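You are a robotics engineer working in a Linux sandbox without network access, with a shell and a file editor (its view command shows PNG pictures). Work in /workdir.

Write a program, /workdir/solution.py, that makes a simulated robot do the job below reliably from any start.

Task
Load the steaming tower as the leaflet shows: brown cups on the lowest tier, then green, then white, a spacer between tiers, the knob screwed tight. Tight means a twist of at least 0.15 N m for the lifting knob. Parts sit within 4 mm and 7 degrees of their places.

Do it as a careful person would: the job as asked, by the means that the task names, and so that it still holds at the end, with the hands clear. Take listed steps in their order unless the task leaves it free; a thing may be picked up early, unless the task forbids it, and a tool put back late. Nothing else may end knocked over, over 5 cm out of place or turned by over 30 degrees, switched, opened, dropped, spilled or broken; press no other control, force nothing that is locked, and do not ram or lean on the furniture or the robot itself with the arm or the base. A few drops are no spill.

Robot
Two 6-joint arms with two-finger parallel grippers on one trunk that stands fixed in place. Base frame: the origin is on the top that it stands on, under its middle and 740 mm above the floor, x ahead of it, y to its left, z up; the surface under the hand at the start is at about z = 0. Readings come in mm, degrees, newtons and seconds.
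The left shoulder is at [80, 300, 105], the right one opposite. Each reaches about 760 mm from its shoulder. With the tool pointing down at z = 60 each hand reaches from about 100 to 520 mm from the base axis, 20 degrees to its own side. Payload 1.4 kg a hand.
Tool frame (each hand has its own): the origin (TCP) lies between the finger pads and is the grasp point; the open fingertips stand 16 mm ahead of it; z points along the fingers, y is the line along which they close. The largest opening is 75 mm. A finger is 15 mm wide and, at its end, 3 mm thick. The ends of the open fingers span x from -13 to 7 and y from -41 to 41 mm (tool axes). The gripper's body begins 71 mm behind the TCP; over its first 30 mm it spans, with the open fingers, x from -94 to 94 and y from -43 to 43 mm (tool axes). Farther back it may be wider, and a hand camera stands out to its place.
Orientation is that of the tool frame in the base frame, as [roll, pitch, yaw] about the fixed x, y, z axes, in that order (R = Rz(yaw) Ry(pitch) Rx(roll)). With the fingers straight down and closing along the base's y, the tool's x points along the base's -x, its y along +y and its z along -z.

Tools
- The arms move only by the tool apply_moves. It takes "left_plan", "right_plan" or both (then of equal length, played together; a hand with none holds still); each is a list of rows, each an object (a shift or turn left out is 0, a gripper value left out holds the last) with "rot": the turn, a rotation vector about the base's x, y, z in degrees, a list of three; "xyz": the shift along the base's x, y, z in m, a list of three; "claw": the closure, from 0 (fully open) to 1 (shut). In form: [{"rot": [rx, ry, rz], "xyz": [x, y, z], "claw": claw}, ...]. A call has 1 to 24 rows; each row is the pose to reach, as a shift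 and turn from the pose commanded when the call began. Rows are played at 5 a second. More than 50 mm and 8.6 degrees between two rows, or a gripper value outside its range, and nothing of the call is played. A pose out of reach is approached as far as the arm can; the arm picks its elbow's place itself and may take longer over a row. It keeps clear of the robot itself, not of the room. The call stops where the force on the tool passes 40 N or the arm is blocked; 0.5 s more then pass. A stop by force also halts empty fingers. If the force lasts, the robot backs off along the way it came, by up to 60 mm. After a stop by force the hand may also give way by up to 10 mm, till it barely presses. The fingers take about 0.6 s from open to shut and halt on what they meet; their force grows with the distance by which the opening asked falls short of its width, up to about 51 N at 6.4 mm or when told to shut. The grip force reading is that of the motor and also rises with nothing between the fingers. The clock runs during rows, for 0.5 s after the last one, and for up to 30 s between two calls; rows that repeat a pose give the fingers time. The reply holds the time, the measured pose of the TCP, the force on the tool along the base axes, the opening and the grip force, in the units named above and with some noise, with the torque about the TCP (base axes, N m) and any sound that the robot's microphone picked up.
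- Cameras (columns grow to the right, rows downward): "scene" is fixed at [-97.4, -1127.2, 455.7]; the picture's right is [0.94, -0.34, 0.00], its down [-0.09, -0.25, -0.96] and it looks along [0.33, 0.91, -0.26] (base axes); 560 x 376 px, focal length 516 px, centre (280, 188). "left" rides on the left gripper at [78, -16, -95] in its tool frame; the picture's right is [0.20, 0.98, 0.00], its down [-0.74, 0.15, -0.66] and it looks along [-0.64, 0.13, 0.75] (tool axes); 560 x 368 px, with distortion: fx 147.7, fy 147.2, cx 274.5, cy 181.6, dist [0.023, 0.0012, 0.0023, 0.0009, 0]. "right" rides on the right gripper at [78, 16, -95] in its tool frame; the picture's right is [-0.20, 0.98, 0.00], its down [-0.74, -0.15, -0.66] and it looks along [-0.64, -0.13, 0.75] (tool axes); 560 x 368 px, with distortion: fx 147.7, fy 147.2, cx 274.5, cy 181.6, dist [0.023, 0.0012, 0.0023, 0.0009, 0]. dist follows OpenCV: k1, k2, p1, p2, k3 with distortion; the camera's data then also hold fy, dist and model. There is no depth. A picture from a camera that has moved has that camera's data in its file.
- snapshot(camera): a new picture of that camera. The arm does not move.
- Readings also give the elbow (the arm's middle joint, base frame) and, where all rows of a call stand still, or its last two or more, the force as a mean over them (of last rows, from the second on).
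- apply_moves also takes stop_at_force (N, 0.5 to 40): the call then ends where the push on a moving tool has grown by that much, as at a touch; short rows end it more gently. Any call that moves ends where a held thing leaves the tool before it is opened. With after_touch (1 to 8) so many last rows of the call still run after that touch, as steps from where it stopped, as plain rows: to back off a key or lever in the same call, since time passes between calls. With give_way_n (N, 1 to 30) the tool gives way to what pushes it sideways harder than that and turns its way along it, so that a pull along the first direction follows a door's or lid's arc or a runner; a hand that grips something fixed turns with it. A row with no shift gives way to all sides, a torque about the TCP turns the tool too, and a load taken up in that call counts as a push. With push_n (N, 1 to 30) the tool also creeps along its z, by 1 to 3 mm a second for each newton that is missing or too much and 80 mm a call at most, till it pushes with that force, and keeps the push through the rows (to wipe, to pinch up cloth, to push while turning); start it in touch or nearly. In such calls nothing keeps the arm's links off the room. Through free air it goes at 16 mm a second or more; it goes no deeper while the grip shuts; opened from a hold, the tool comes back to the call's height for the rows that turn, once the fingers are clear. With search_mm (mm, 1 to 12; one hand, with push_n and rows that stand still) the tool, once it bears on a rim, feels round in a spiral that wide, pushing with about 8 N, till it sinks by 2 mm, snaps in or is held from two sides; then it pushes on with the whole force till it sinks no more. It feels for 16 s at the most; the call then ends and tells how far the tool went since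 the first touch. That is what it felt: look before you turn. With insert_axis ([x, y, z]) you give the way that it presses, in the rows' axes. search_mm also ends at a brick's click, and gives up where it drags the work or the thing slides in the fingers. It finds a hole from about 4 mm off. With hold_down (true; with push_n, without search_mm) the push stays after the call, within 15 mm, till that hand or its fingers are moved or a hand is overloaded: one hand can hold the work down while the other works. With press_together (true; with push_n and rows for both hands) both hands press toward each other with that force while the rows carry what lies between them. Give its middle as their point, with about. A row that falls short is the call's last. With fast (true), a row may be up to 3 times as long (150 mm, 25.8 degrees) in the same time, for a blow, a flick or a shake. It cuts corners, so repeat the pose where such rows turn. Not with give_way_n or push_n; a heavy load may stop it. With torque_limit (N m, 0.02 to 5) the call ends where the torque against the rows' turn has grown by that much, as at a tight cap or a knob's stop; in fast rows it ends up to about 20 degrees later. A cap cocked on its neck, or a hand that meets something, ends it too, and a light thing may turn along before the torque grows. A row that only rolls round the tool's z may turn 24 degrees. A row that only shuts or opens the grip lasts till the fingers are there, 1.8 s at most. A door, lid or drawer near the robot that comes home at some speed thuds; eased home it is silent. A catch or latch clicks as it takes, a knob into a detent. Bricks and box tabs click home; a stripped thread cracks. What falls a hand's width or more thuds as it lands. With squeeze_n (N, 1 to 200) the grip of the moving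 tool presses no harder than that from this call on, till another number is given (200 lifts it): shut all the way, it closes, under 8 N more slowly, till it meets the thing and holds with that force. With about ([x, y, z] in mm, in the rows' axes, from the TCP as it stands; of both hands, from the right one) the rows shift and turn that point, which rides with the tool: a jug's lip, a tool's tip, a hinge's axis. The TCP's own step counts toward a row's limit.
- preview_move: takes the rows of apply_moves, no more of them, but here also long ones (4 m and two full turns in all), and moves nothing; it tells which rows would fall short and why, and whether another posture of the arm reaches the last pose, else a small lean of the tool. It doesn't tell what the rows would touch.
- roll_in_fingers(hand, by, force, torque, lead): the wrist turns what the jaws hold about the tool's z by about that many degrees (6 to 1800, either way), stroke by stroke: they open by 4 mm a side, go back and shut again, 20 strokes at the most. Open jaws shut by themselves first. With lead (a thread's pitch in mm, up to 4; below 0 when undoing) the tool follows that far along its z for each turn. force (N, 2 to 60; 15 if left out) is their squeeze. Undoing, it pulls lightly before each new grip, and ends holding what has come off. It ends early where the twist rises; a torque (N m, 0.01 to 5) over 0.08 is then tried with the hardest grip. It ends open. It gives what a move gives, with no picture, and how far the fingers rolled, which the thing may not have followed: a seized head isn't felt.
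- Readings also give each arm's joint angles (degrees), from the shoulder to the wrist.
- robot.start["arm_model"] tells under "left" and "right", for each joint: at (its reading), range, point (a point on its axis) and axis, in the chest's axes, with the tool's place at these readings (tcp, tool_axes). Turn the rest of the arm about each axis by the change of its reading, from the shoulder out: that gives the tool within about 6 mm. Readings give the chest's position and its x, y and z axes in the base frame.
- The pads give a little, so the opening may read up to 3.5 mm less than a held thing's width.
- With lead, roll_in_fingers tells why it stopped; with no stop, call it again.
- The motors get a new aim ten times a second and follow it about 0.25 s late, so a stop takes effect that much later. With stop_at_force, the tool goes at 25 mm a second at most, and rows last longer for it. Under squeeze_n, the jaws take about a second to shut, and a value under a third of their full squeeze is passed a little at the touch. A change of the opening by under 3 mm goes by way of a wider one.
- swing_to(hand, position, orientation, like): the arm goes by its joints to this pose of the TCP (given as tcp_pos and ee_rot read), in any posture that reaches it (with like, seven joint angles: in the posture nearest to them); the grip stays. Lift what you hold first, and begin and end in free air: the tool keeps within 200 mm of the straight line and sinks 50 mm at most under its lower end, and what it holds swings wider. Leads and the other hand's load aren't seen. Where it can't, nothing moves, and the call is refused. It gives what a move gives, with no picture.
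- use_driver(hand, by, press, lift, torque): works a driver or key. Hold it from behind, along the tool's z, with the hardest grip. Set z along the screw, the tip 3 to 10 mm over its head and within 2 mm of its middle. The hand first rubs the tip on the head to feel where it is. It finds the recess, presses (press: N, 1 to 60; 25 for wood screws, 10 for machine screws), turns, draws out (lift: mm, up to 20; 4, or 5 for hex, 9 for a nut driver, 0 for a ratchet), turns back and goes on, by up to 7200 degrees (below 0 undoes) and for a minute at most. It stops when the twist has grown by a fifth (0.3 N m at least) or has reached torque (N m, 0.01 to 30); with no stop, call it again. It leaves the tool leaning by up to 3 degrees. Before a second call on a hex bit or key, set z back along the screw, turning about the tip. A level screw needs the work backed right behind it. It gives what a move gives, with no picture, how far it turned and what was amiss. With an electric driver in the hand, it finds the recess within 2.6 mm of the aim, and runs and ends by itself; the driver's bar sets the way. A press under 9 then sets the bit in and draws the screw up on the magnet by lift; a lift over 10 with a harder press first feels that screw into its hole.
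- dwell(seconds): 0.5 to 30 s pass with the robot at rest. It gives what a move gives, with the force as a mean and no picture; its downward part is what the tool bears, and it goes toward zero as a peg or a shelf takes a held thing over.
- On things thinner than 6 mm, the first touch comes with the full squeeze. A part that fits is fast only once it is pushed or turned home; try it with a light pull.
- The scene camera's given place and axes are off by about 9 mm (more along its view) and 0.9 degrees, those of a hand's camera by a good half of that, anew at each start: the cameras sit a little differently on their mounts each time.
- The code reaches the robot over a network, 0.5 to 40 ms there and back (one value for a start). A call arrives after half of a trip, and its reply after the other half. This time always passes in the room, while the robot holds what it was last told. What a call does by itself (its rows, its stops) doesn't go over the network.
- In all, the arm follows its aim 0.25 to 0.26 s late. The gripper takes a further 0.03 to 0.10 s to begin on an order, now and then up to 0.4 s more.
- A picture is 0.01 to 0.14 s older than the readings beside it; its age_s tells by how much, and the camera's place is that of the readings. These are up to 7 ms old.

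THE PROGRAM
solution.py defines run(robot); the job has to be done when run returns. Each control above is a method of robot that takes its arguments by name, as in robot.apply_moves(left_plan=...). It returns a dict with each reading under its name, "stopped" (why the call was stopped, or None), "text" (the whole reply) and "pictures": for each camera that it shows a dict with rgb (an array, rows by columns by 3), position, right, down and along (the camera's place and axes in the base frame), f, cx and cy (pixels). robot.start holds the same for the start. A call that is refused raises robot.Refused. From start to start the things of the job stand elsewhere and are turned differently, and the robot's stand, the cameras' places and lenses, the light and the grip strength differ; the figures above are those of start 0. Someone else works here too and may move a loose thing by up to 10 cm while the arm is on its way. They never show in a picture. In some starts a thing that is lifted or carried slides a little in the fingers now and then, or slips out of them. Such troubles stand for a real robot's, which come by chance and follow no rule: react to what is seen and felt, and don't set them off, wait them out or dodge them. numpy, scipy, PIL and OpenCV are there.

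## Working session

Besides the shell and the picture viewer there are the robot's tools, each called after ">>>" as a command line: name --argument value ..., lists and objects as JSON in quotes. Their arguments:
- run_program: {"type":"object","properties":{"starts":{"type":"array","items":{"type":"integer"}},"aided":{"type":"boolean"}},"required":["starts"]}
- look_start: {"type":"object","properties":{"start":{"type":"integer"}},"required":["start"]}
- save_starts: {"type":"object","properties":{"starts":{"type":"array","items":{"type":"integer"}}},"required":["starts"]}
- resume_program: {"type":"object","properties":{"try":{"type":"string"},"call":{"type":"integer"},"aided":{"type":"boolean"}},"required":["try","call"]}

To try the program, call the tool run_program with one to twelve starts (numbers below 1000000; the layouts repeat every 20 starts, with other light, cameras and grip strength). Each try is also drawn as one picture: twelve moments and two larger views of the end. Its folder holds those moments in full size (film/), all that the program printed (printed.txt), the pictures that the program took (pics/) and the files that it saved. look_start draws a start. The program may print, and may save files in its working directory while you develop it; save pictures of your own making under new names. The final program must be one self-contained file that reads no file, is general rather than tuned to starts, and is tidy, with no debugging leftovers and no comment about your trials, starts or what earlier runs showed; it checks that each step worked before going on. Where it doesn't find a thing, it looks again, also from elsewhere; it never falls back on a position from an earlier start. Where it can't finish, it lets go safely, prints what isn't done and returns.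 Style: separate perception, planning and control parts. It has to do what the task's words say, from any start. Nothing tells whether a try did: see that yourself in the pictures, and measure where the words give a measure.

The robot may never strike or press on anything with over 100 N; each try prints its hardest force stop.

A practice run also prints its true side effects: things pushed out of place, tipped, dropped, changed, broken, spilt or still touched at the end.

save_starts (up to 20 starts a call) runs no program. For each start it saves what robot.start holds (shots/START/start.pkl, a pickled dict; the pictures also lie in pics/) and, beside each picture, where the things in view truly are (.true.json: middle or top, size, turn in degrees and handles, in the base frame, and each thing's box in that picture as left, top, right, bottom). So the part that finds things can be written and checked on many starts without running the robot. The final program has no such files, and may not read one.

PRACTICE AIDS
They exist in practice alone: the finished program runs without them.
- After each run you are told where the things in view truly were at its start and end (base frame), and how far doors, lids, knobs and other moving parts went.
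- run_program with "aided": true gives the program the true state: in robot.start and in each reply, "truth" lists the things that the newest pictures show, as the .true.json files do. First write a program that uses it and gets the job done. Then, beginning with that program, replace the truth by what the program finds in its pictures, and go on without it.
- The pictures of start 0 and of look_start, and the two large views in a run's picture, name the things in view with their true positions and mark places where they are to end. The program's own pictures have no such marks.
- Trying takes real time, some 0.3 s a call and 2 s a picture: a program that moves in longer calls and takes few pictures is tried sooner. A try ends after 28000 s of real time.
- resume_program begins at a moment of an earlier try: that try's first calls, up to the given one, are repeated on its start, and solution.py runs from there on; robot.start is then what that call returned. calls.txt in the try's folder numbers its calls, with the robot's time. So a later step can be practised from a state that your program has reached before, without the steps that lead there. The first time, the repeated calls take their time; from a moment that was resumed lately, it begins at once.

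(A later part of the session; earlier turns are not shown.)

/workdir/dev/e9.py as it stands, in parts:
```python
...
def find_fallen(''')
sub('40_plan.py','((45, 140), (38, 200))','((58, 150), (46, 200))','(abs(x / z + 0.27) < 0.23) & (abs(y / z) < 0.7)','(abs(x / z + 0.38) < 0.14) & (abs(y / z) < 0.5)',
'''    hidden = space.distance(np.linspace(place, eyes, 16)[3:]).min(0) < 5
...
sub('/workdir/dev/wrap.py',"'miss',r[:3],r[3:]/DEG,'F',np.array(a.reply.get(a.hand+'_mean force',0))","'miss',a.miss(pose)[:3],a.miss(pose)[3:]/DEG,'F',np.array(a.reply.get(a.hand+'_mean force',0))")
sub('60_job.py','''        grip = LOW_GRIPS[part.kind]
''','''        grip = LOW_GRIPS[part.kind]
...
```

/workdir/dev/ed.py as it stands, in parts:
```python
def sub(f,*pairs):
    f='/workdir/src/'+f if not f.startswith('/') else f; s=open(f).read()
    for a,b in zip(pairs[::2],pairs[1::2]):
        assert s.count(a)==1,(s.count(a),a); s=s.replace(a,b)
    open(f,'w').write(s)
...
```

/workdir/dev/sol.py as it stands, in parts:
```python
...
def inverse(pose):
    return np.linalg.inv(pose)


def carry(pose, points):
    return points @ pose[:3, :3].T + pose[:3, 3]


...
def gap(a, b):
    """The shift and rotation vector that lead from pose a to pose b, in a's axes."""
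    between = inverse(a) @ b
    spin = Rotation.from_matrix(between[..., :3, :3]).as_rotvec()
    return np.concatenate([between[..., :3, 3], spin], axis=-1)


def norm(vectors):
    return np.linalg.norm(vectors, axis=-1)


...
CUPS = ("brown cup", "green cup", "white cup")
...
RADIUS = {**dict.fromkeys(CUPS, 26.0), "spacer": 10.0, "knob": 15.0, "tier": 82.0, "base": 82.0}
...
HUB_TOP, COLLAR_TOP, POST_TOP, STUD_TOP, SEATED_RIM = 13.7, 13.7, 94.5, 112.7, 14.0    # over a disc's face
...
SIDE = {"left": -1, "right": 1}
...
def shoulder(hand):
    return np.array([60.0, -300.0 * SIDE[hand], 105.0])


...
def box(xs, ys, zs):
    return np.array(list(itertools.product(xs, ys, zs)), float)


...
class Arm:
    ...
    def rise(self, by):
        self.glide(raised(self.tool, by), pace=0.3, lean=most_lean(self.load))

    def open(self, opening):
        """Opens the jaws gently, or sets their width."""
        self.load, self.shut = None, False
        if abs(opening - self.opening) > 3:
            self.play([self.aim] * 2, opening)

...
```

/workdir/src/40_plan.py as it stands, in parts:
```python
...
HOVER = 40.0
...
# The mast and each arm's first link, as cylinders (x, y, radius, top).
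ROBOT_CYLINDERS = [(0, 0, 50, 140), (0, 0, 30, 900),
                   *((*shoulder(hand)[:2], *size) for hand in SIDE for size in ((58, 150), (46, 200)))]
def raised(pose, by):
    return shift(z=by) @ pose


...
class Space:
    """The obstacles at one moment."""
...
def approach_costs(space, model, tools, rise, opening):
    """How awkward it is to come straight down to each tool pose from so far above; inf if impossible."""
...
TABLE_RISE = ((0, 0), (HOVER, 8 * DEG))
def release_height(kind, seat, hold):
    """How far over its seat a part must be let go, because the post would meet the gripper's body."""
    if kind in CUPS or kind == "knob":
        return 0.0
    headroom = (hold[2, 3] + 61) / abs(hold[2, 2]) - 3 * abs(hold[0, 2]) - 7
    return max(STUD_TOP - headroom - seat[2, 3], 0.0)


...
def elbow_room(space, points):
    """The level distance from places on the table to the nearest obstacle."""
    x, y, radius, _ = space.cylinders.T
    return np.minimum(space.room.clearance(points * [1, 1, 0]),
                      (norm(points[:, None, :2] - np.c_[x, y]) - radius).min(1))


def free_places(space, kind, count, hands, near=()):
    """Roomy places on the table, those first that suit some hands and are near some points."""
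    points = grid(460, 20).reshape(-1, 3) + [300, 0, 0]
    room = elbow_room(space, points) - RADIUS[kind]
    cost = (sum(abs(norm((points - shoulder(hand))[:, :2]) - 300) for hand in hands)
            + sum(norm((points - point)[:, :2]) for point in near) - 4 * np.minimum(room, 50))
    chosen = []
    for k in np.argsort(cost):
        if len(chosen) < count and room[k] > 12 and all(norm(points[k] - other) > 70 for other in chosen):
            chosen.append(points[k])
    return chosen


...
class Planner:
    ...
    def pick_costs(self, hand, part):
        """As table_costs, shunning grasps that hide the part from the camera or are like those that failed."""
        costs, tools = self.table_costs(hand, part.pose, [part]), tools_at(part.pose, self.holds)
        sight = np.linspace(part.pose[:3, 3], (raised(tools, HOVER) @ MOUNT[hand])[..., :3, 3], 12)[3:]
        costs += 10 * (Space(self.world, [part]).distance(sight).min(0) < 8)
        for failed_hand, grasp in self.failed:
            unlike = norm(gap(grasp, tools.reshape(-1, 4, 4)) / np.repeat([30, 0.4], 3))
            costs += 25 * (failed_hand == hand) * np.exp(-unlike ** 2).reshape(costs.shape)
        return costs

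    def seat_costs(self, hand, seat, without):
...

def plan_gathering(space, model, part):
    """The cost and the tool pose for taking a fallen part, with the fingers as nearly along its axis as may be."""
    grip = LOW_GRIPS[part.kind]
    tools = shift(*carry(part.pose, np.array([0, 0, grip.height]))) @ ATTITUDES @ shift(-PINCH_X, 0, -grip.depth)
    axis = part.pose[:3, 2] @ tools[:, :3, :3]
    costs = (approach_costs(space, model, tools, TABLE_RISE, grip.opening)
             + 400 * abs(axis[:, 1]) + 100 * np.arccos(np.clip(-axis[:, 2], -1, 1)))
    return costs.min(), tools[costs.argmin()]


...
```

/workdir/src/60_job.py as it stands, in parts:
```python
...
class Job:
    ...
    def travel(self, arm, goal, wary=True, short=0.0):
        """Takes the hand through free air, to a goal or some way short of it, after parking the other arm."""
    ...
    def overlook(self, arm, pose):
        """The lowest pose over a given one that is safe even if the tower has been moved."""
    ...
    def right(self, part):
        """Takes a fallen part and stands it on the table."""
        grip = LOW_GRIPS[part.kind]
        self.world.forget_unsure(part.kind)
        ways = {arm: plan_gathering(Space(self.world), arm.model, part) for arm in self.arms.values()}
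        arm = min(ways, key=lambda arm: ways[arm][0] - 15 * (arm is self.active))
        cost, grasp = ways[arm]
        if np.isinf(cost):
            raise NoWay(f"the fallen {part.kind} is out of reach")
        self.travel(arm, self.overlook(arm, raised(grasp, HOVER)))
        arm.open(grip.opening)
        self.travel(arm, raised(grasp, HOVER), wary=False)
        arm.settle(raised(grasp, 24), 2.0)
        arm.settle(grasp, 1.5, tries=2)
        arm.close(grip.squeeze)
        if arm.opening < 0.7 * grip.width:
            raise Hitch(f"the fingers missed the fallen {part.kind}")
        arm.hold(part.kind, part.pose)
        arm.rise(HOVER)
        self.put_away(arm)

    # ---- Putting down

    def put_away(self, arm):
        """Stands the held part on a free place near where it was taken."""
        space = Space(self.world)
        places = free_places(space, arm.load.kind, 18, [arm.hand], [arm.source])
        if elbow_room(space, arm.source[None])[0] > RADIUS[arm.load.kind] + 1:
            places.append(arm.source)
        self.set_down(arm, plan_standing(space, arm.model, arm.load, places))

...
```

```bash
cd /workdir/dev; cat ed.py build.py devsol.py devflip.py; cat dry.py | head -80
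```

```text
def sub(f,*pairs):
    f='/workdir/src/'+f if not f.startswith('/') else f; s=open(f).read()
    for a,b in zip(pairs[::2],pairs[1::2]):
        assert s.count(a)==1,(s.count(a),a); s=s.replace(a,b)
    open(f,'w').write(s)
def cut(f,a,b,new=''):
    f='/workdir/src/'+f if not f.startswith('/') else f; s=open(f).read(); i=s.index(a); j=s.index(b,i+1) if b else len(s)
    open(f,'w').write(s[:i]+new+s[j:])
import glob,sys
def text(): return ''.join(open(f).read() for f in sorted(glob.glob('/workdir/src/*.py'))).rstrip()+'\n'
if __name__=='__main__':
    open('/workdir/dev/sol.py','w').write(text())
    if len(sys.argv)>1: open('/workdir/solution.py','w').write(text())
import sys, traceback; sys.path.insert(0,'/workdir/dev')
import wrap, sol
def run(robot):
    try: sol.run(wrap.install(robot))
    except Exception as e:
        wrap.LOG.write(traceback.format_exc()); wrap.LOG.flush(); raise SystemExit('crash: %r'%e)
import sys, os, traceback; sys.path.insert(0,'/workdir/dev')
import wrap, sol, numpy as np
from sol import shift,turn,X,Part,CUPS
def run(robot):
    start=int(os.getcwd().split('start')[1]); add=sol.Job.add; done=set()
    flip=shift(z=-10)@turn(X,np.pi)@shift(z=10)
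    def add2(job,kind):
        n=len(job.world.tower.stack)
        if n==16 or start<1000 and n==10: job.world.tower.tight=True; return
        if start>=1000 and n in (0,8,13) and n not in done:
            done.add(n); p=job.world.sure(kind)[start%2]; job.world.forget(p); wrap.say('INJECT flip',kind,p.pose[:3,3])
            job.right(Part(kind,p.pose@flip)); f=job.search(kind)
            if f and abs(sol.lean_of(f.pose)-np.pi/2)<.3: job.right(Part(kind,f.pose@flip))
            wrap.say('INJECT done')
        return add(job,kind)
    sol.Job.add=add2
    try: sol.run(wrap.install(robot))
    except Exception as e:
        wrap.LOG.write(traceback.format_exc()); wrap.LOG.flush(); raise SystemExit('crash: %r'%e)
"""Dry run: planning + control code with a kinematic fake robot and stubbed perception."""
import sys,pickle,time,traceback,sol
from sol import *
np.set_printoptions(precision=1,suppress=True,linewidth=220)
class Fake:
    class Refused(Exception): pass
    def __init__(s):
        s.q={h:backward(h,lookout(h,*PARK)@turn(Y,-0.05)) for h in SIDE}; s.cmd={h:forward(h,s.q[h]) for h in SIDE}; s.w={h:75. for h in SIDE}; s.t=0; s.n=0; s.turned=0
        s.start=s.reply(); s.start['pictures']={h:dict(f=147.7,cx=274.5,cy=181.6) for h in SIDE}
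    def reply(s,stop=None):
        r=dict(stopped=stop,text='',time_s=s.t); s.n+=1
        for h in SIDE:
            T=forward(h,s.q[h]); r[h+'_tcp_pos']=T[:3,3]; r[h+'_ee_rot']=Rotation.from_matrix(T[:3,:3]).as_euler('xyz',degrees=True); r[h+'_width']=s.w[h]; r[h+'_torque']=[0,0,0.8*(s.turned>6.5*2*np.pi)]
        return r
    def swing_to(s,hand,position,orientation):
        T=shift(*position); T[:3,:3]=Rotation.from_euler('xyz',orientation,degrees=True).as_matrix(); s.go(hand,T); s.t+=1; return s.reply()
    def go(s,h,T):
        s.cmd[h]=T; aim=backward(h,T); a=s.job.arms[h]; m,half=a.band(aim); m=m-a.bias; half=half-a.drag; s.q[h]=np.clip(s.q[h],aim-m-half,aim-m+half)
    def apply_moves(s,left_plan=None,right_plan=None,**o):
        h='left' if left_plan else 'right'; rows=left_plan or right_plan; T0=s.cmd[h]; assert len(rows)<=24
        for r in rows:
            T=T0.copy(); T[:3,3]+=np.array(r.get('xyz',[0,0,0]))*1000; T[:3,:3]=Rotation.from_rotvec(r.get('rot',[0,0,0]),degrees=True).as_matrix()@T0[:3,:3]
            g=gap(s.cmd[h],T); assert norm(g[:3])<50 and norm(g[3:])<8.6*DEG; s.go(h,T); s.t+=.2
            if 'claw' in r: s.w[h]=75*(1-r['claw']) or GRIPS[s.kind].width-.5
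            if s.kind=='knob' and s.w[h]<30: s.turned+=norm(g[3:])
        s.t+=.5; return s.reply()
class V:
    def __getattr__(s,n): return lambda *a,**k:None
Job.look=lambda s,a:V(); World.update=lambda s,v:[setattr(p,"votes",p.votes+(p.seen_from==np.inf)) or p for p in s.candidates]; Tower.misfit=lambda *a:1; Tower.tight=False; Tower.track=lambda *a,**k:20
sol.refit=lambda v,k,p,*a:p
Tower.play=0.0
sol.measure_hold=lambda v,l,t,*a:l.pose
W=pickle.load(open(sys.argv[3] if len(sys.argv)>3 else 't9.pkl','rb'))
for name,(w,M) in list(W.items())[int(sys.argv[1]):int(sys.argv[2])]:
    R=Fake(); t0=time.time()
    def survey(job):
        R.job=job; job.world=w; job.models=M
        for h in SIDE: job.arms[h].model=M[h]
    add=getattr(Job,'add0',Job.add); Job.add0=add; Job.survey=survey
    def add2(job,kind): R.kind=kind; R.t0=R.t; return add(job,kind)
    Job.add=add2
    for p in w.candidates: p.seen_along=0.
    try: run(R)
    except Exception: traceback.print_exc(limit=-4)
    print(name,len(w.tower.stack),'sim %.0f knob %.0f calls %d cpu %.0f'%(R.t,R.t-R.t0,R.n,time.time()-t0),flush=True)
```

```bash
cd /workdir; cat src/30_calib.py
```

```text
# ======================================================================================
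# Perception: calibration and the map of the table
# ======================================================================================


@dataclass(eq=False)
class Shot:
    """A picture with the arm's readings; its sightings are kept in the camera's frame."""
    hand: str
    rgb: np.ndarray
    joints: np.ndarray
    lag: np.ndarray
    opening: float
    sightings: list = field(default_factory=list)


def adjoint(pose):
    """Takes a twist from the frame that a pose describes to the frame that it is given in."""
    turned = pose[:3, :3]
    return np.block([[turned, np.cross(pose[:3, 3], turned.T).T], [np.zeros((3, 3)), turned]])


def group(kinds, places, quality, radius):
    """For each sighting, the best sighting of its kind nearby."""
    leaders, leader_of = [], np.zeros(len(kinds), int)
    for k in np.argsort(quality)[::-1]:
        near = [j for j in leaders if kinds[j] == kinds[k] and norm(places[j] - places[k]) < radius]
        leader_of[k] = min(near, key=lambda j: norm(places[j] - places[k]), default=k)
        leaders += [] if near else [k]
    return leader_of


SHOT_SPREAD = np.array([0.5, 0.5, 0.5, 0.15 * DEG, 0.15 * DEG, 0.15 * DEG])


def bundle(models, shots, radius, settled):
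    """Fits both arm models so that all sightings agree on level parts that stand on the table.

    Sightings within the radius count as one part. Until the models have settled, each arm
    keeps its own parts, and a disc may be a tier or the base."""
    seen = [(n, sighting) for n, shot in enumerate(shots) for sighting in shot.sightings]
    joints, lags = (np.array([getattr(shot, name) for shot in shots]) for name in ("joints", "lag"))
    arm_of = [list(models).index(shot.hand) for shot in shots]

    def cameras(nudge=0.0):
        return np.array([m.camera(joints, lags, nudge) for m in models.values()])[arm_of, range(len(shots))]

    poses = cameras()[[n for n, _ in seen]] @ np.array([s.pose for _, s in seen])
    is_disc = np.array([s.kind in DISCS for _, s in seen])
    kinds = [(s.kind, settled or arm_of[n]) for n, s in seen]
    nearness = [-norm(s.pose[:3, 3]) for _, s in seen]
    leaders, part_of = np.unique(group(kinds, poses[:, :2, 3], nearness, radius), return_inverse=True)
    parts = np.array([[*poses[k, :3, 3], yaw_of(poses[k])] for k in leaders])
    between = (FACE["tier"] + FACE["base"]) / 2
    disc_height = np.where(parts[:, 2] > between, FACE["base"], FACE["tier"]) if settled else between
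    heights = np.where(is_disc[leaders], disc_height, FACE[CUPS[0]])
    firmness = np.where(is_disc[leaders] & (not settled), 8.0, np.where(is_disc[leaders], 0.2, 0.6)) ** -2.0

    count = len(ArmModel.SPREAD)
    first_shot = count * len(models)
    first_part = first_shot + 6 * len(shots)
    wobble = np.zeros((len(shots), 6))
    for tolerance in (400, 100, 30, 15):
        normal = np.diag(np.r_[np.zeros(first_shot), np.tile(SHOT_SPREAD ** -2.0, len(shots)),
                               np.outer(firmness, [0, 0, 1, 0]).ravel() + 1e-6])
        slope = np.r_[np.zeros(first_shot), (wobble / SHOT_SPREAD ** 2).ravel(),
                      np.outer(firmness * (parts[:, 2] - heights), [0, 0, 1, 0]).ravel()]
        for k, model in enumerate(models.values()):
            own = np.s_[k * count:(k + 1) * count]
            normal[own, own] = model.certainty
            slope[own] = model.certainty @ (model.errors - model.expected)
        camera = cameras()
        effect = np.stack([gap(camera, cameras(1e-5 * unit)) / 1e-5 for unit in np.eye(count)], axis=-1)
        for (n, sighting), p in zip(seen, part_of):
            pose = camera[n] @ twist(wobble[n]) @ sighting.pose
            spin = wrap(parts[p, 3] - yaw_of(pose), QUARTER) * (sighting.kind in DISCS)
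            miss = gap(upright(parts[p], parts[p, 2], yaw_of(pose) + spin), pose)
            by_camera = adjoint(inverse(sighting.pose))
            by_part = np.zeros((6, 4))
            by_part[:3, :3], by_part[5, 3] = -pose[:3, :3].T, -(sighting.kind in DISCS)
            jacobian = np.c_[by_camera @ effect[n], by_camera, by_part]
            weight = sighting.information / (1 + miss @ sighting.information @ miss / tolerance)
            columns = np.r_[count * arm_of[n] + np.arange(count), first_shot + 6 * n + np.arange(6),
                            first_part + 4 * p + np.arange(4)]
            normal[np.ix_(columns, columns)] += jacobian.T @ weight @ jacobian
            slope[columns] += jacobian.T @ weight @ miss
        step = -np.linalg.solve(normal, slope)
        for model, change in zip(models.values(), step[:first_shot].reshape(-1, count)):
            model.errors += change
        wobble += step[first_shot:first_part].reshape(-1, 6)
        parts += step[first_part:].reshape(-1, 4)


# Straight stretches of the fingers' outline as the left camera sees it, for shut jaws.
FINGER_EDGES = np.array([
    [[7.8, -22.7, -52.3], [8.0, -9.9, -22.9]], [[8.0, -9.9, -22.9], [2.2, -1.1, 14.4]],
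    [[-3.7, 0.0, 12.2], [-16.4, 0.0, -1.2]], [[-16.4, 0.0, -1.2], [-46.1, -2.1, -33.4]],
    [[8.1, 11.4, -29.9], [6.7, 22.5, -52.4]], [[2.6, 1.3, 14.3], [8.1, 11.4, -29.9]],
    [[-18.4, 0.0, 0.3], [-5.1, 0.1, 15.4]], [[-44.8, 1.8, -29.0], [-18.4, 0.0, 0.3]]])


def fit_mount(model, lens, shots):
    """Finds how the camera sits on the hand from the open fingers' outline in its pictures."""
    grey = np.mean([shot.rgb.mean(2) for shot in shots], axis=0)
    ends = FINGER_EDGES + np.outer(np.repeat([-1, 1], 4), [0, shots[0].opening / 2, 0])[:, None]
    share = np.linspace(0.1, 0.9, 9)[:, None, None]
    points = (ends[:, 0] * (1 - share) + ends[:, 1] * share) * [1, -SIDE[model.hand], 1]
    spread, errors = model.SPREAD[-6:], model.errors[-6:].copy()

    def pixels(errors):
        return lens.pixels(carry(inverse(MOUNT[model.hand] @ twist(errors)), points))

    for reach in (8, 4, 2):
        guess = pixels(errors)
        along = guess[-1] - guess[0]
        outward = along[:, ::-1] * [-1, 1] * SIDE[model.hand] / norm(along)[:, None]
        steps = np.arange(-reach, reach, 0.1)
        lines = guess + steps[:, None, None, None] * outward
        levels = ndimage.map_coordinates(grey, [lines[..., 1], lines[..., 0]])
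        rise = ndimage.gaussian_filter1d(levels, 6, axis=0, order=1, mode="nearest")
        edge = guess + steps[(rise / (levels + 60)).argmax(0)][..., None] * outward
        fit = least_squares(lambda e: np.r_[((pixels(e) - edge) * outward).sum(2).ravel() / 0.5,
                                            (e - model.errors[-6:]) / spread],
                            errors, loss="cauchy", x_scale=spread)
        errors = fit.x
    model.expected[-6:] = model.errors[-6:] = errors
    model.certainty[-6:, -6:] += inverse(inverse(fit.jac.T @ fit.jac) + np.diag((0.1 * spread) ** 2))


def calibrate(models, shots):
    if any(shot.sightings for shot in shots):
        for radius, settled in ((0, False), (30, False), (40, True), (15, True)):
            bundle(models, shots, radius, settled)


class Room:
    """What stands fixed on and round the table: all space that no look at bare table went through."""

    CELL, CORNER, SHAPE = 8.0, np.array([-120.0, -880.0, 4.0]), (112, 221, 44)

    def __init__(self):
        self.unknown = np.ones(self.SHAPE, bool)
        self.cells = np.moveaxis(np.indices(self.SHAPE, np.float32), 0, -1) * self.CELL + self.CORNER
        self.distance = None

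    def carve(self, view, parts):
        """Clears the space between the camera and the table or a known part."""
        clear = bare(cv2.blur(view.image, (3, 3))).astype(np.uint8)
        for part in parts:
            view.paint(clear, part.pose, part.corners(5))
        clear = cv2.morphologyEx(clear, cv2.MORPH_OPEN, np.ones((5, 5))) * (view.image[..., 3] > 0)
        cells, eye = self.cells[self.unknown], view.camera[:3, 3]
        column, row = view.pixels(np.eye(4), cells).T
        passed = ndimage.map_coordinates(clear, [row, column], order=0) > 0
        self.unknown[self.unknown] = ~(passed & (eye[2] - cells[:, 2] > 0.35 * norm(cells - eye)))

    def finish(self):
        """Things stand on the table, so a column is empty above its lowest clear cell; what
        could not be seen from behind is taken to lean back as a leaflet does."""
        solid = np.logical_and.accumulate(self.unknown, axis=2)
        ceiling = 30 + 2.5 * self.CELL * ndimage.distance_transform_edt(solid[..., 0])
        for hand in SIDE:
            swept = norm(self.cells[..., 0, :2] - shoulder(hand)[:2]) < 360
            ceiling[swept] = np.minimum(ceiling[swept], 120)
        solid &= self.cells[..., 2] < ceiling[..., None]
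        self.distance = (ndimage.distance_transform_edt(~solid) - 0.5) * self.CELL

    def clearance(self, points):
        index = np.moveaxis((points - self.CORNER) / self.CELL, -1, 0)
        return ndimage.map_coordinates(self.distance, index, order=1, mode="nearest")

    def is_open(self, points):
        """Whether points are over open table, clear of fixed things and of the robot's feet."""
        feet = [norm(points[..., :2] - (40, 300 * side)) < 105 for side in (-1, 1)] + [norm(points[..., :2]) < 70]
        return (self.clearance(points * [1, 1, 0]) > 4) & (points[..., 0] > 35) & ~np.any(feet, axis=0)


@dataclass(eq=False)
class Part:
    kind: str
    pose: np.ndarray
    votes: int = 1
    seen_from: float = np.inf
    seen_along: np.ndarray = 0.0

    def cylinders(self):
        """Its solid shape as (radius, top) over the face."""
        return {"tier": ((82, 0), (HUB_RADIUS, HUB_TOP)),
                "base": ((82, 0), (HUB_RADIUS, COLLAR_TOP), (6.5, POST_TOP), (3, STUD_TOP)),
                }.get(self.kind, ((RADIUS[self.kind], 0),))

    def corners(self, margin=0.0, depth=None):
        """Corners of convex pieces that enclose it, down to its foot or to a depth under its face."""
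        bottom = -(depth or FACE[self.kind])
        return [np.vstack([(radius + margin) * compass(16) + [0, 0, z] for z in (bottom, top)])
                for radius, top in self.cylinders()]

    def windows(self):
        """Corners of the openings through which it lets the camera see."""
        return [hole + (HOLE_RADIUS - 1.5) * compass(16) - [0, 0, 1.5] for hole in HOLES if self.kind == "tier"]


SEAT_TOLERANCE = 5.0    # includes the camera's error


class Tower:
    """The base, and what has been put on it, with poses in the base disc's frame."""

    def __init__(self, pose):
        self.pose = pose
        self.stack = []
        self.tight = False
        self.play = 0.0     # the post's turn against the pose, which follows the uppermost disc

    def parts(self):
        return [Part("base", self.pose)] + [Part(part.kind, self.pose @ part.pose) for part in self.stack]

    def deck(self):
        """The pose of the uppermost disc."""
        return [np.eye(4), *(part.pose for part in self.stack if part.kind == "tier")][-1]

    def floor(self, point):
        """The height of the uppermost disc, or else of the table, under a point."""
        deck = (self.pose @ self.deck())[:3, 3]
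        return deck[2] * (norm((point - deck)[:2]) < RADIUS["tier"])

    def column(self):
        """The height up to which the post is filled."""
        return max([part.pose[2, 3] + part.cylinders()[-1][1] for part in self.stack
                    if part.kind in ("spacer", "tier")], default=COLLAR_TOP)

    def seats(self, kind):
        """Where the next part of a kind may go."""
        if kind not in CUPS:
            return [shift(z=self.column() + FACE[kind]) @ turn(Z, self.play)]
        seats = [self.deck() @ upright(hole, SEATED_RIM) for hole in HOLES]
        return [seat for seat in seats if all(norm(gap(seat, part.pose)[:3]) > 20 for part in self.stack)]

    def on_deck(self):
        return [part for part in self.stack if part.kind != "tier" and part.pose[2, 3] > self.deck()[2, 3]]

    def deck_view(self, view, pose):
        """The view with all masked that stands on the uppermost disc."""
        view = view.copy()
        for part in self.on_deck():
            view.hide(pose @ part.pose, part.corners(-1, depth=SEATED_RIM if part.kind in CUPS else None), 0)
        return view

    def fit(self, view, pose, reaches):
        """Fits the uppermost vents and cups, beginning at a rough pose. Gives the support and the pose."""
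        deck_view, deck = self.deck_view(view, pose), self.deck()
        cups = [part for part in self.on_deck() if part.kind in CUPS[:2]]
        sway = 0.04 * (deck[2, 3] > 0 and 0 < len(self.on_deck()) < 4)      # a tier tips under a one-sided load
        for reach in reaches:
            marks = [vent_offsets(deck_view, pose @ deck, reach)]
            for cup in cups:
                place = (inverse(deck) @ cup.pose)[:3, 3]
                points, ways, offsets, visible = rim_offsets(view, cup.kind, pose @ deck @ shift(*place), reach)
                marks.append(((points + place)[::4], ways[::4], offsets[::4], visible / 4))
            points, ways, offsets, visible = (np.concatenate(list(map(np.atleast_1d, m))) for m in zip(*marks))
            if len(points) < 12:
                return 0, pose
            frame, _, agree = adjust(view, pose @ deck, points, ways, offsets, (40, 40, 0.5, sway, sway, 0.2))
            pose = frame @ inverse(deck)
        return agree.sum() * (agree.sum() >= max(14, 0.5 * visible.sum())), pose

    def search(self, view):
        """Rough poses of the tower near its last one, by the pattern of the uppermost vents."""
        step, half = 1.0, 215
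        rgb, seen = view.sample(self.pose @ self.deck(), grid(half, step))
        spots = hollowness(np.log(brightness(rgb) + 0.06), 1.6 / step)[0] * ndimage.minimum_filter(seen, 7)
        spots = ndimage.gaussian_filter(ndimage.maximum_filter(np.clip(spots / 0.04, 0.2, 1), 3), 1)
        edge, best = 75, []
        for yaw in np.arange(-45, 45, 1.5) * DEG:
            corners = (carry(turn(Z, yaw), VENTS)[:, :2] + edge).round().astype(int)
            size = 2 * (half - edge) + 1
            score = sum(spots[y:y + size, x:x + size] for x, y in corners)
            row, column = np.unravel_index(score.argmax(), score.shape)
            best.append((score.max(), (column + edge - half, row + edge - half), yaw))
        return [self.pose @ self.deck() @ upright(xy, yaw=yaw) @ inverse(self.deck())
                for _, xy, yaw in sorted(best)[:-4:-1]]

    def track(self, view, widely=True):
        """Updates the tower's pose from a view; tells whether it was found."""
        support, pose = self.fit(view, self.pose, (5, 4, 2, 1.5))
        if not support and widely:
            support, pose = max((self.fit(view, pose, (3, 3, 1.5)) for pose in self.search(view)), key=lambda fit: fit[0])
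        if support:
            slack = TIER_PLAY * (self.deck()[2, 3] > 0)
            self.play = np.clip(self.play - wrap(yaw_of(pose) - yaw_of(self.pose)), -slack, slack)
            self.pose = upright((pose @ self.deck())[:2, 3], FACE["base"], yaw_of(pose))
        return support

    def misfit(self, view, kind, seat):
        """How far off a seat a part is seen; inf if none can be made out there."""
        pose = self.pose @ seat
        if norm(view.eye(pose)) > 290 or kind == "spacer":      # steel on steel shows too faintly
            return np.inf
        if kind in CUPS:
            fits = [cup for cup in find_cups(view, pose, 30) if cup.kind == kind]
        elif kind == "tier":
            fits = [fit_disc(view, kind, pose)]
        else:
            fits = [fit_round(view, kind, pose, (1, 1, 8, 0, 0, 0), (4, 3, 2))]
        least = 0.35 if kind == "tier" else 0.65
        return min((norm(gap(pose, fit.pose)[:3]) for fit in fits
                    if fit and fit.share > least and lean_of(fit.pose) < 9 * DEG), default=np.inf)

    def bears(self, view, kind, seat):
        return self.misfit(view, kind, seat) < SEAT_TOLERANCE + THREAD_LENGTH * (kind == "knob")

    def admit(self, views, kind):
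        """Notes parts that are seen on free seats."""
        enough = 1 if kind in CUPS[:2] else 2
        self.stack += [Part(kind, seat) for seat in self.seats(kind)
                       if sum(self.bears(view, kind, seat) for view in views) >= enough]


def find_landmarks(view):
    """Cups and discs in the camera's frame, found without trusting the camera's pose."""
    centre = carry(view.camera, np.array([0, 0, 120.0]))
    found = find_cups(view, upright(centre, FACE[CUPS[0]]), 380) + find_discs(view, upright(centre, 11), 420)
    return [Sighting(s.kind, inverse(view.camera) @ s.pose, s.information, s.share) for s in found]


def refit(view, kind, pose, slack):
    """The exact pose of a part near a pose; that pose itself if the part cannot be made out."""
    fit = fit_disc(view, kind, pose) if kind in DISCS else fit_round(view, kind, pose, slack, (4, 2))
    return fit.pose if fit and fit.share > (0.35 if kind in DISCS else 0.55) else pose


def find_parts(view, kinds, centre, half):
    """Sightings of parts that stand on the table round a place."""
    found = []
    if set(kinds) & set(CUPS):
        found += find_cups(view, upright(centre, FACE[CUPS[0]]), half)
    if "spacer" in kinds:
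        found += find_spacers(view, upright(centre, FACE["spacer"]), half)
    if "knob" in kinds:
        found += find_knobs(view, upright(centre, FACE["knob"]), half)
    if set(kinds) & set(DISCS):
        for disc in find_discs(view, upright(centre, 11), half + 80, scales=(1.0,)):
            disc.kind = min(DISCS, key=lambda kind: abs(FACE[kind] - disc.pose[2, 3]))
            found.append(disc)
    eye, parts = view.camera[:3, 3], []
    for sighting in found:
        ray = sighting.pose[:3, 3] - eye
        stretch = (FACE[sighting.kind] - eye[2]) / ray[2]
        standing = abs(stretch - 1) < 0.07 and lean_of(sighting.pose) < (5 if sighting.kind in DISCS else 15) * DEG
        if sighting.kind in kinds and standing and -ray[2] > 0.35 * norm(ray):
            yaw = yaw_of(sighting.pose) if sighting.kind in DISCS else 0.0
            parts.append(Part(sighting.kind, upright(eye + stretch * ray, FACE[sighting.kind], yaw),
                              seen_from=norm(ray) ** 2 / -ray[2], seen_along=ray / norm(ray)))
    return parts


class World:
    """The loose parts that have been seen on the table, the tower and the room."""

    COUNT = {**dict.fromkeys(CUPS, 4), "spacer": 2, "tier": 2, "knob": 1, "base": 1}

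    def __init__(self):
        self.candidates = []
        self.tower = None
        self.room = Room()

    def chart(self, views):
        """Maps everything from a first set of views; tells whether the tower is in them."""
        for view in views:
            self.update(view)
        for base in self.sure("base"):
            self.tower = Tower(base.pose)
            self.candidates = [part for kind in self.COUNT for part in self.loose(kind)]
            for view in views:
                self.room.carve(view, self.parts())
            self.room.finish()
        return self.tower is not None

    def missing(self, kind):
        """How many of a kind are not yet on the tower."""
        return self.COUNT[kind] - sum(part.kind == kind for part in (self.tower.parts() if self.tower else []))

    def loose(self, kind):
        ranked = sorted((part for part in self.candidates if part.kind == kind), key=lambda part: part.votes)
        return ranked[::-1][:self.missing(kind)]

    def sure(self, kind):
        """The loose parts that have been seen from more than one side."""
        return [part for part in self.loose(kind) if part.votes > 1]

    def lacks(self, kind):
        return len(self.sure(kind)) < self.missing(kind)

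    def parts(self):
        return [part for kind in self.COUNT for part in self.loose(kind)] + self.tower.parts()

    def masked(self, view, sought):
        """The view with the known parts masked that may be mistaken for the sought kind."""
        view, tints = view.copy(), tint(view.image)
        for kind in {"brown cup": CUPS[::2], "green cup": [sought], "knob": []}.get(sought, self.COUNT):
            mask = np.zeros(tints.shape[:2], np.uint8)
            for part in self.sure(kind) + self.tower.parts():
                if part.kind == kind:
                    mask |= view.cover(part.pose, part.corners(2) if kind in DISCS else [shell(kind)], part.windows())
            own = np.any([likeness(tints, *colour) > 0.15 for colour in COLOURS.get(kind, [GREY])], axis=0)
            view.image[ndimage.binary_dilation(own & ndimage.binary_dilation(mask, iterations=3)), 3] = 0
        return view

    def forget(self, part):
        self.candidates = [other for other in self.candidates if other is not part]

    def forget_unsure(self, kind):
        self.candidates = [part for part in self.candidates if part.kind != kind or part.votes > 1]

    def doubt(self, part):
        part.votes //= 3
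        if not part.votes:
            self.forget(part)

    def update(self, view):
        """Notes the parts in a view, and forgets those whose place is bare. Gives the parts seen."""
        if self.tower:
            self.tower.track(view, widely=norm(view.eye(self.tower.pose)[:2]) < 250)
            view = view.copy()
            for part in self.tower.parts():
                view.hide(part.pose, part.corners())
        centre = carry(view.camera, np.array([0, 0, 120.0]))
        seen = []
        for new in find_parts(view, [kind for kind in self.COUNT if self.missing(kind)], centre, 330):
            near = [part for part in self.candidates if part.kind == new.kind
                    and norm(part.pose[:2, 3] - new.pose[:2, 3]) < max(RADIUS[part.kind], 14)]
            part = max(near, key=lambda part: part.votes, default=new)
            self.candidates = [other for other in self.candidates if other not in near] + [part]
            part.votes += bool(part.votes > 1 or norm(part.seen_along - new.seen_along) > 0.3)
            if new.seen_from < 1.3 * part.seen_from or norm(part.pose[:2, 3] - new.pose[:2, 3]) > new.seen_from / 80:
                part.pose, part.seen_from = new.pose, new.seen_from
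            seen.append(part)
        for part in self.candidates:
            ring = {"spacer": 9, "knob": 9, "tier": 22, "base": 22}.get(part.kind, 10)
            rgb, visible = view.sample(part.pose, np.array([ring * compass(16), ring / 2 * compass(16)]))
            gone = part not in seen and (bare(rgb) & visible).mean() > 0.9 and norm(view.eye(part.pose)) < 380
            hub = part.kind == "spacer" and any(norm((part.pose - tier.pose)[:2, 3]) < 22 for tier in self.sure("tier"))
            if gone or hub:
                self.forget(part)
        return seen
```

```bash
cd /workdir/dev; cat > e90.py <<'EOF'
from ed import *
sub('40_plan.py',
'ROBOT_CYLINDERS = [(0, 0, 50, 140), (0, 0, 30, 900),','ROBOT_CYLINDERS = [(0, 0, 50, 140), (0, 0, 30, 900), (30, 0, 33, 900),',
'''    """How far over its seat a part must be let go, because the post would meet the gripper's body."""
    if kind in CUPS or kind == "knob":
        return 0.0
''','''    """How far over its seat a part must be let go, to keep the fingertips off the disc and the post off the hand."""
    if kind == "knob":
        return 0.0
    if kind in CUPS:
        return max(1 - SEATED_RIM - carry(inverse(hold), box((-5, 5), (-35, 35), [16]))[:, 2].min(), 0.0)
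''',
'''    room = elbow_room(space, points) - RADIUS[kind]
''','''    points = points[np.all([norm(points) > 130, *(norm((points - shoulder(hand))[:, :2]) > 205 for hand in SIDE)], 0)]
    room = elbow_room(space, points) - RADIUS[kind]
''',
'''        for failed_hand, grasp in self.failed:
            unlike = norm(gap(grasp, tools.reshape(-1, 4, 4)) / np.repeat([30, 0.4], 3))
            costs += 25 * (failed_hand == hand) * np.exp(-unlike ** 2).reshape(costs.shape)
        return costs
''','''        return costs + repeat_costs(self.failed, hand, tools)
''',
'''@dataclass
class Transfer:''','''def repeat_costs(failed, hand, tools):
    """A penalty on tool poses that are like grasps that have failed."""
    unlike = [norm(gap(grasp, tools.reshape(-1, 4, 4)) / np.repeat([30, 0.4], 3))
              for failed_hand, grasp in failed if failed_hand == hand]
    return sum(25 * np.exp(-np.reshape(distance, tools.shape[:-2]) ** 2) for distance in unlike)


@dataclass
class Transfer:''',
'def plan_gathering(space, model, part):','def plan_gathering(space, model, part, failed):',
'''    costs = (approach_costs(space, model, tools, TABLE_RISE, grip.opening)
''','''    costs = (approach_costs(space, model, tools, TABLE_RISE, grip.opening) + repeat_costs(failed, model.hand, tools)
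''')
sub('60_job.py','plan_gathering(Space(self.world), arm.model, part) for','plan_gathering(Space(self.world), arm.model, part, self.failed) for',
'''        self.travel(arm, self.overlook(arm, raised(grasp, HOVER)))
        arm.open(grip.opening)
        self.travel(arm, raised(grasp, HOVER), wary=False)''','''        self.failed.append((arm.hand, grasp))
        self.travel(arm, self.overlook(arm, raised(grasp, HOVER)))
        arm.open(grip.opening)
        self.travel(arm, raised(grasp, HOVER), wary=False)''',
'''        arm.rise(HOVER)
        self.put_away(arm)
''','''        arm.rise(HOVER)
        self.put_away(arm)
        self.failed.pop()
''')
EOF
python e90.py && python build.py; cat wrap.py; cat lk.py; cat t32.py; grep -n plan_gathering *.py | grep -v "^sol\|^e[0-9]\|fallback"
```

```text
"""Dev only: logs calls, pictures and the program's state."""
import pickle,time,copy,functools,traceback,numpy as np,cv2,sol
from sol import *
np.set_printoptions(precision=1,suppress=True,linewidth=220)
class Proxy:
    def __init__(s,r): s.r=r; s.start=r.start; s.Refused=r.Refused; s.n=0; s.f=open('calls.pkl','wb'); s.truth=r.start.get('truth'); s.t=0; pickle.dump(('start',{},dict(r.start)),s.f)
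    def __getattr__(s,name):
        def call(**kw):
            r=getattr(s.r,name)(**kw); s.n+=1; s.t=r.get('time_s',s.t)
            if name=='snapshot': s.truth=r.get('truth')
            pickle.dump((name,kw,dict(r)),s.f); s.f.flush()
            for l in r['text'].split('\n'):
                if r.get('stopped') and l.startswith('time'): say('STOPPED',r['stopped'],[(k,r[k]) for k in r if k.endswith(('torque','width'))])
                if 'sound' in l.lower() or 'heard' in l.lower(): say('SOUND',l)
            return r
        return call
P=None;LOG=None;JOB=None
def say(*a): print('[%d %.0f]'%(P.n,P.t),*a,file=LOG,flush=True)
def v6(T): return np.r_[T[:3,3],Rotation.from_matrix(T[:3,:3]).as_rotvec(degrees=True)]
def hook(o,name,after=None,before=None):
    f=getattr(o,name,None)
    if f is None: return
    def g(*a,**k):
        b=before(*a,**k) if before else None
        try: r=f(*a,**k)
        except Hitch as e:
            if not hasattr(e,'said'): say('HITCH in',name,e); e.said=1
            raise
        if after: after(r,b,*a,**k)
        return r
    setattr(o,name,g)
def freeze(job):
    j=copy.copy(job); j.arms={h:copy.copy(a) for h,a in job.arms.items()}
    for a in j.arms.values(): a.robot=None; a.reply={k:v for k,v in a.reply.items() if k!='pictures'}
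    j.active=job.active and j.arms[job.active.hand]; j.world=copy.copy(job.world); j.world.room=None; j.robot=j.hitches=None
    return j
def install(robot,log='log.txt'):
    global P,LOG
    P=robot if type(robot).__name__=='Replay' else Proxy(robot); LOG=open(log,'w'); looks=open('looks.pkl','wb')
    def looked(v,b,job,arm):
        tag=[f.name for f in traceback.extract_stack() if f.filename.endswith('sol.py')][2:]
        pickle.dump(dict(n=P.n,shot=arm.last_shot,tag='/'.join(tag),job=freeze(job),truth=P.truth),looks); looks.flush()
    hook(Arm,'shoot',lambda r,b,a:setattr(a,'last_shot',r)); hook(Job,'look',looked)
    def surveyed(r,b,job):
        room=copy.copy(job.world.room); room.cells=room.unknown=None; room.distance=room.distance.astype(np.float32); pickle.dump(room,open('room.pkl','wb')); say('tower',v6(job.world.tower.pose),{k[:5]:[p.votes for p in job.world.loose(k)] for k in World.COUNT})
    hook(Job,'survey',surveyed)
    hook(Planner,'choose',lambda m,b,p:say('PLAN',p.kind,m.hand,'cost %.0f'%m.cost,m.part and m.part.pose[:2,3],m.hold is not None and 'tilt %d'%round(np.arcsin(-m.hold[0,2])/DEG),'seat',None if m.seat is None else m.seat[:3,3],'spot',None if m.spot is None else m.spot[:2,3]))
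    hook(Arm,'glide',lambda r,b,a,pose,*x,**k:say('  glide z%.1f'%pose[2,3],'miss',a.miss(pose)[:3],a.miss(pose)[3:]/DEG,'F',np.array(a.reply.get(a.hand+'_mean force',0)),'w',a.opening))
    hook(Arm,'close',lambda r,b,a,*x:say('  closed',a.opening,a.reply[a.hand+'_grasp_force']))
    hook(Job,'check_load',lambda r,b,j,a:say('  hold',a.load.pose[:3,3],'d',(a.load.pose-b)[:3,3],v6(a.load.pose@inverse(b))[3:],'w',a.opening),lambda j,a:a.load.pose.copy())
    hook(Tower,'track',lambda r,b,t,*x,**k:say('  track',r,np.r_[(t.pose-b)[:2,3],wrap(yaw_of(t.pose)-yaw_of(b))/DEG]),lambda t,*x,**k:t.pose.copy())
    for n in ('travel','pick','bring','confirm','stroke','tighten','right','add','set_down','thread','lower'): hook(Job,n)
    def tr(p,r=100): return [(x['name'][:6],*np.round(np.subtract(x['centre'],[p[0],p[1],0]),1).tolist(),x['yaw'],x.get('tilt')) for x in P.truth or [] if norm(np.subtract(x['centre'][:2],p[:2]))<r]
    def placed(r,b,j,a,*x):
        p=j.world.tower.pose@j.world.tower.stack[-1].pose; say('PLACED',j.world.tower.stack[-1].kind,tr(p[:3,3],20))
    hook(Job,'place',placed)
    hook(Job,'search',lambda r,b,j,k:b and say('FOUND',r and (middle_of(k,r.pose),round(lean_of(r.pose)/DEG),tr(middle_of(k,r.pose),30))),lambda j,k:j.world.lacks(k) and not say('SEARCH',k,[p.votes for p in j.world.loose(k)])); hook(Job,'inspect',lambda r,b,j,p:say('INSPECTED',p,len(r))); hook(Job,'set_down',lambda r,b,j,a,p:say('SETDOWN',p[:3,3],round(lean_of(p)/DEG),tr(p[:3,3],40))); hook(Job,'recover',None,lambda *x:say('RECOVER'))
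    F=lambda a:np.array(a.reply.get(a.hand+'_mean force',a.reply[a.hand+'_wrist_force']))
    hook(Arm,'nod',lambda r,b,a,by,**k:say('  nod %.1f moved'%by,(a.tool-b)[:3,3],'F',F(a)),lambda a,*x,**k:a.tool)
    hook(Arm,'feel_down',lambda r,b,a:say('  FEEL moved',(a.tool-b)[:3,3]),lambda a,*x,**k:a.tool)
    hook(Arm,'wind',lambda r,b,a,t,*x:say('  wind',r,'of',5*len(t)-5,'did %.0f'%((yaw_of(b)-yaw_of(a.tool))/DEG%360),'z %.1f'%a.tool[2,3],'F',F(a),'T',a.reply[a.hand+'_torque'][2],'lag6 %.1f'%((a.aim-a.joints)[5]/DEG),(np.array(x[0][-15:])*100).astype(int),[t for t in tr(a.tool[:3,3],20) if t[0] in('tower ','liftin')]),lambda a,*x,**k:a.tool)
    return P
import pickle,sys,numpy as np,cv2
from sol import *
from vis0 import mont
np.set_printoptions(precision=2,suppress=True,linewidth=220)
def looks(run):
    f=open(f'/workdir/runs/{run}/looks.pkl','rb'); out=[]
    while 1:
        try: out.append(pickle.load(f))
        except Exception as e: return out
def sheet(ims,cols,fn,scale=1):
    ims=[cv2.resize(i,None,fx=scale,fy=scale,interpolation=cv2.INTER_CUBIC) for i in ims]
    while len(ims)%cols: ims.append(ims[0]*0)
    cv2.imwrite('/workdir/v/'+fn,np.vstack([np.hstack(ims[k:k+cols]) for k in range(0,len(ims),cols)])[...,::-1])
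def lab(im,t):
    im=np.ascontiguousarray(im).copy(); cv2.putText(im,str(t),(4,14),0,0.45,(255,255,0)); return im
def zoom(v,T,size=70,n=280,gain=150,gamma=1.0):
    c=v.camera[:3,3]; z=(T-c)/norm(T-c); x=np.cross(z,[0,0,1]); x/=norm(x); y=np.cross(z,x)
    g=np.linspace(-size/2,size/2,n); rgb,seen=v.sample(np.eye(4),T+g[None,:,None]*x+g[:,None,None]*y,cv2.INTER_CUBIC)
    im=np.ascontiguousarray(np.clip(np.maximum(rgb,0)**gamma*gain,0,255).astype(np.uint8))
    def px(P):
        r=P-c; r=r/(r@z)[...,None]*norm(T-c); return (np.stack([r@x,r@y],-1)/size+.5)*(n-1)
    return im,px
def dots(im,P,c=(255,0,0)):
    for p in np.reshape(P,(-1,2)): cv2.circle(im,tuple((p*16).astype(int)),12,c,-1,cv2.LINE_AA,4)
def calls(run,upto=10**9):
    f=open(f'/workdir/runs/{run}/calls.pkl','rb'); out=[]
    while len(out)<=upto:
        try: out.append(pickle.load(f))
        except Exception as e: break
    return out
import glob,os
Tower.play=0.0
NAME={'bean':CUPS[0],'pand':CUPS[1],'shri':CUPS[2],'cup ':'tier','tier':'spacer','lift':'knob','towe':'base'}
def index(d):
    if not os.path.exists(d+'/idx.pkl'):
        f=open(d+'/looks.pkl','rb'); out=[]
        while 1:
            o=f.tell()
            try: l=pickle.load(f)
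            except Exception: break
            a=l['job'].arms[l['shot'].hand]; out.append(dict(o=o,n=l['n'],tag=l['tag'],load=a.load and a.load.kind,stack=len(l['job'].world.tower.stack)))
        pickle.dump(out,open(d+'/idx.pkl','wb'))
    return pickle.load(open(d+'/idx.pkl','rb'))
def each(batch,want=lambda i:True):
    for d in sorted(glob.glob('/workdir/runs/%s*'%batch)):
        f=open(d+'/looks.pkl','rb')
        for i in index(d):
            i['run']=int(d.split('start')[1])
            if want(i): f.seek(i['o']); l=pickle.load(f); l['run']=i['run']; l['dir']=d; yield l
def one(batch,run,n): return next(each(batch+'_start%d'%run,lambda i:i['n']==n))
def true(l,kind,near):
    T=[t for t in l['truth'] or [] if NAME.get(t['name'][:4])==kind]
    t=min(T,key=lambda t:norm(np.subtract(t['centre'],near)),default=None)
    return t if t and norm(np.subtract(t['centre'],near)[:2])<30 else None
if __name__=='__main__':
    L={l['n']:l for l in looks(sys.argv[1])}
    sheet([lab(L[int(n)]['shot'].rgb,n) for n in sys.argv[2:]],min(3,len(sys.argv)-2),'lk.png')
import pickle,sys,time
from sol import *
np.set_printoptions(precision=0,suppress=True,linewidth=200)
W=pickle.load(open('w20.pkl','rb'))
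Tower.play=0.;Tower.tight=False
def staged(k,n):
    w,M=copy.deepcopy(W[list(W)[k]])
    for kind in LEAFLET[:n]:
        w.forget(w.loose(kind)[0]); w.tower.stack.append(Part(kind,w.tower.seats(kind)[0]))
    p=w.loose(LEAFLET[n])[0]; w.forget(p)
    return w,M,p
def st(h,T): return stance_of(h,T)/[DEG,1,1,DEG,DEG,DEG]
if __name__=='__main__':
  R=np.random.default_rng(int(sys.argv[1]))
  for it in range(int(sys.argv[2])):
    k=R.choice([i for i in range(20) if i!=15]); n=R.choice([0,1,2,3,6,7,8,9,12,13,14,15]); w,M,p=staged(k,n)
    for _ in range(100):
        xy=p.pose[:2,3]+R.uniform(0,.6)*(w.tower.pose-p.pose)[:2,3]+R.normal(0,40,2)
        if elbow_room(Space(w),np.r_[xy,0][None])[0]>28: break
    part=Part(p.kind,upright(xy,0)@turn(X,np.pi)); print('layout',k,'step',n,xy)
    for j in range(4):
        t=time.time(); S=Space(w); ways={h:plan_gathering(S,M[h],part) for h in M}; h=min(ways,key=lambda h:ways[h][0]); c,g=ways[h]
        if np.isinf(c): print('  no gather'); break
        load=Part(part.kind,inverse(g)@part.pose); src=part.pose[:3,3]
        places=free_places(S,part.kind,18,[h],[src])
        if elbow_room(S,src[None])[0]>27: places.append(src)
        try: spot=plan_standing(S,M[h],load,places)
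        except NoWay: print('  no standing'); break
        L=lean_of(spot)/DEG
        try: plan_route(S,M[h],raised(g,HOVER),raised(spot@inverse(load.pose),HOVER),52,load,False); rt=''
        except NoWay: rt='NOROUTE'
        print('  ',h,st(h,g),'->',st(h,spot@inverse(load.pose)),'lean %.0f'%L,spot[:2,3],rt,'%.1fs'%(time.time()-t))
        if L<47: break
        ax=spot[:3,2]*[1,1,0]; ax/=norm(ax)+1e-9; L=(180 if L>101 else 90 if L>80 else 50)*DEG; ax=ax*np.sin(L)+[0,0,np.cos(L)]
        part=Part(part.kind,facing(np.r_[middle_of(part.kind,spot)[:2],rest_height(part.kind,ax[None])],ax)@shift(z=13))
t32.py:22:        t=time.time(); S=Space(w); ways={h:plan_gathering(S,M[h],part) for h in M}; h=min(ways,key=lambda h:ways[h][0]); c,g=ways[h]
```

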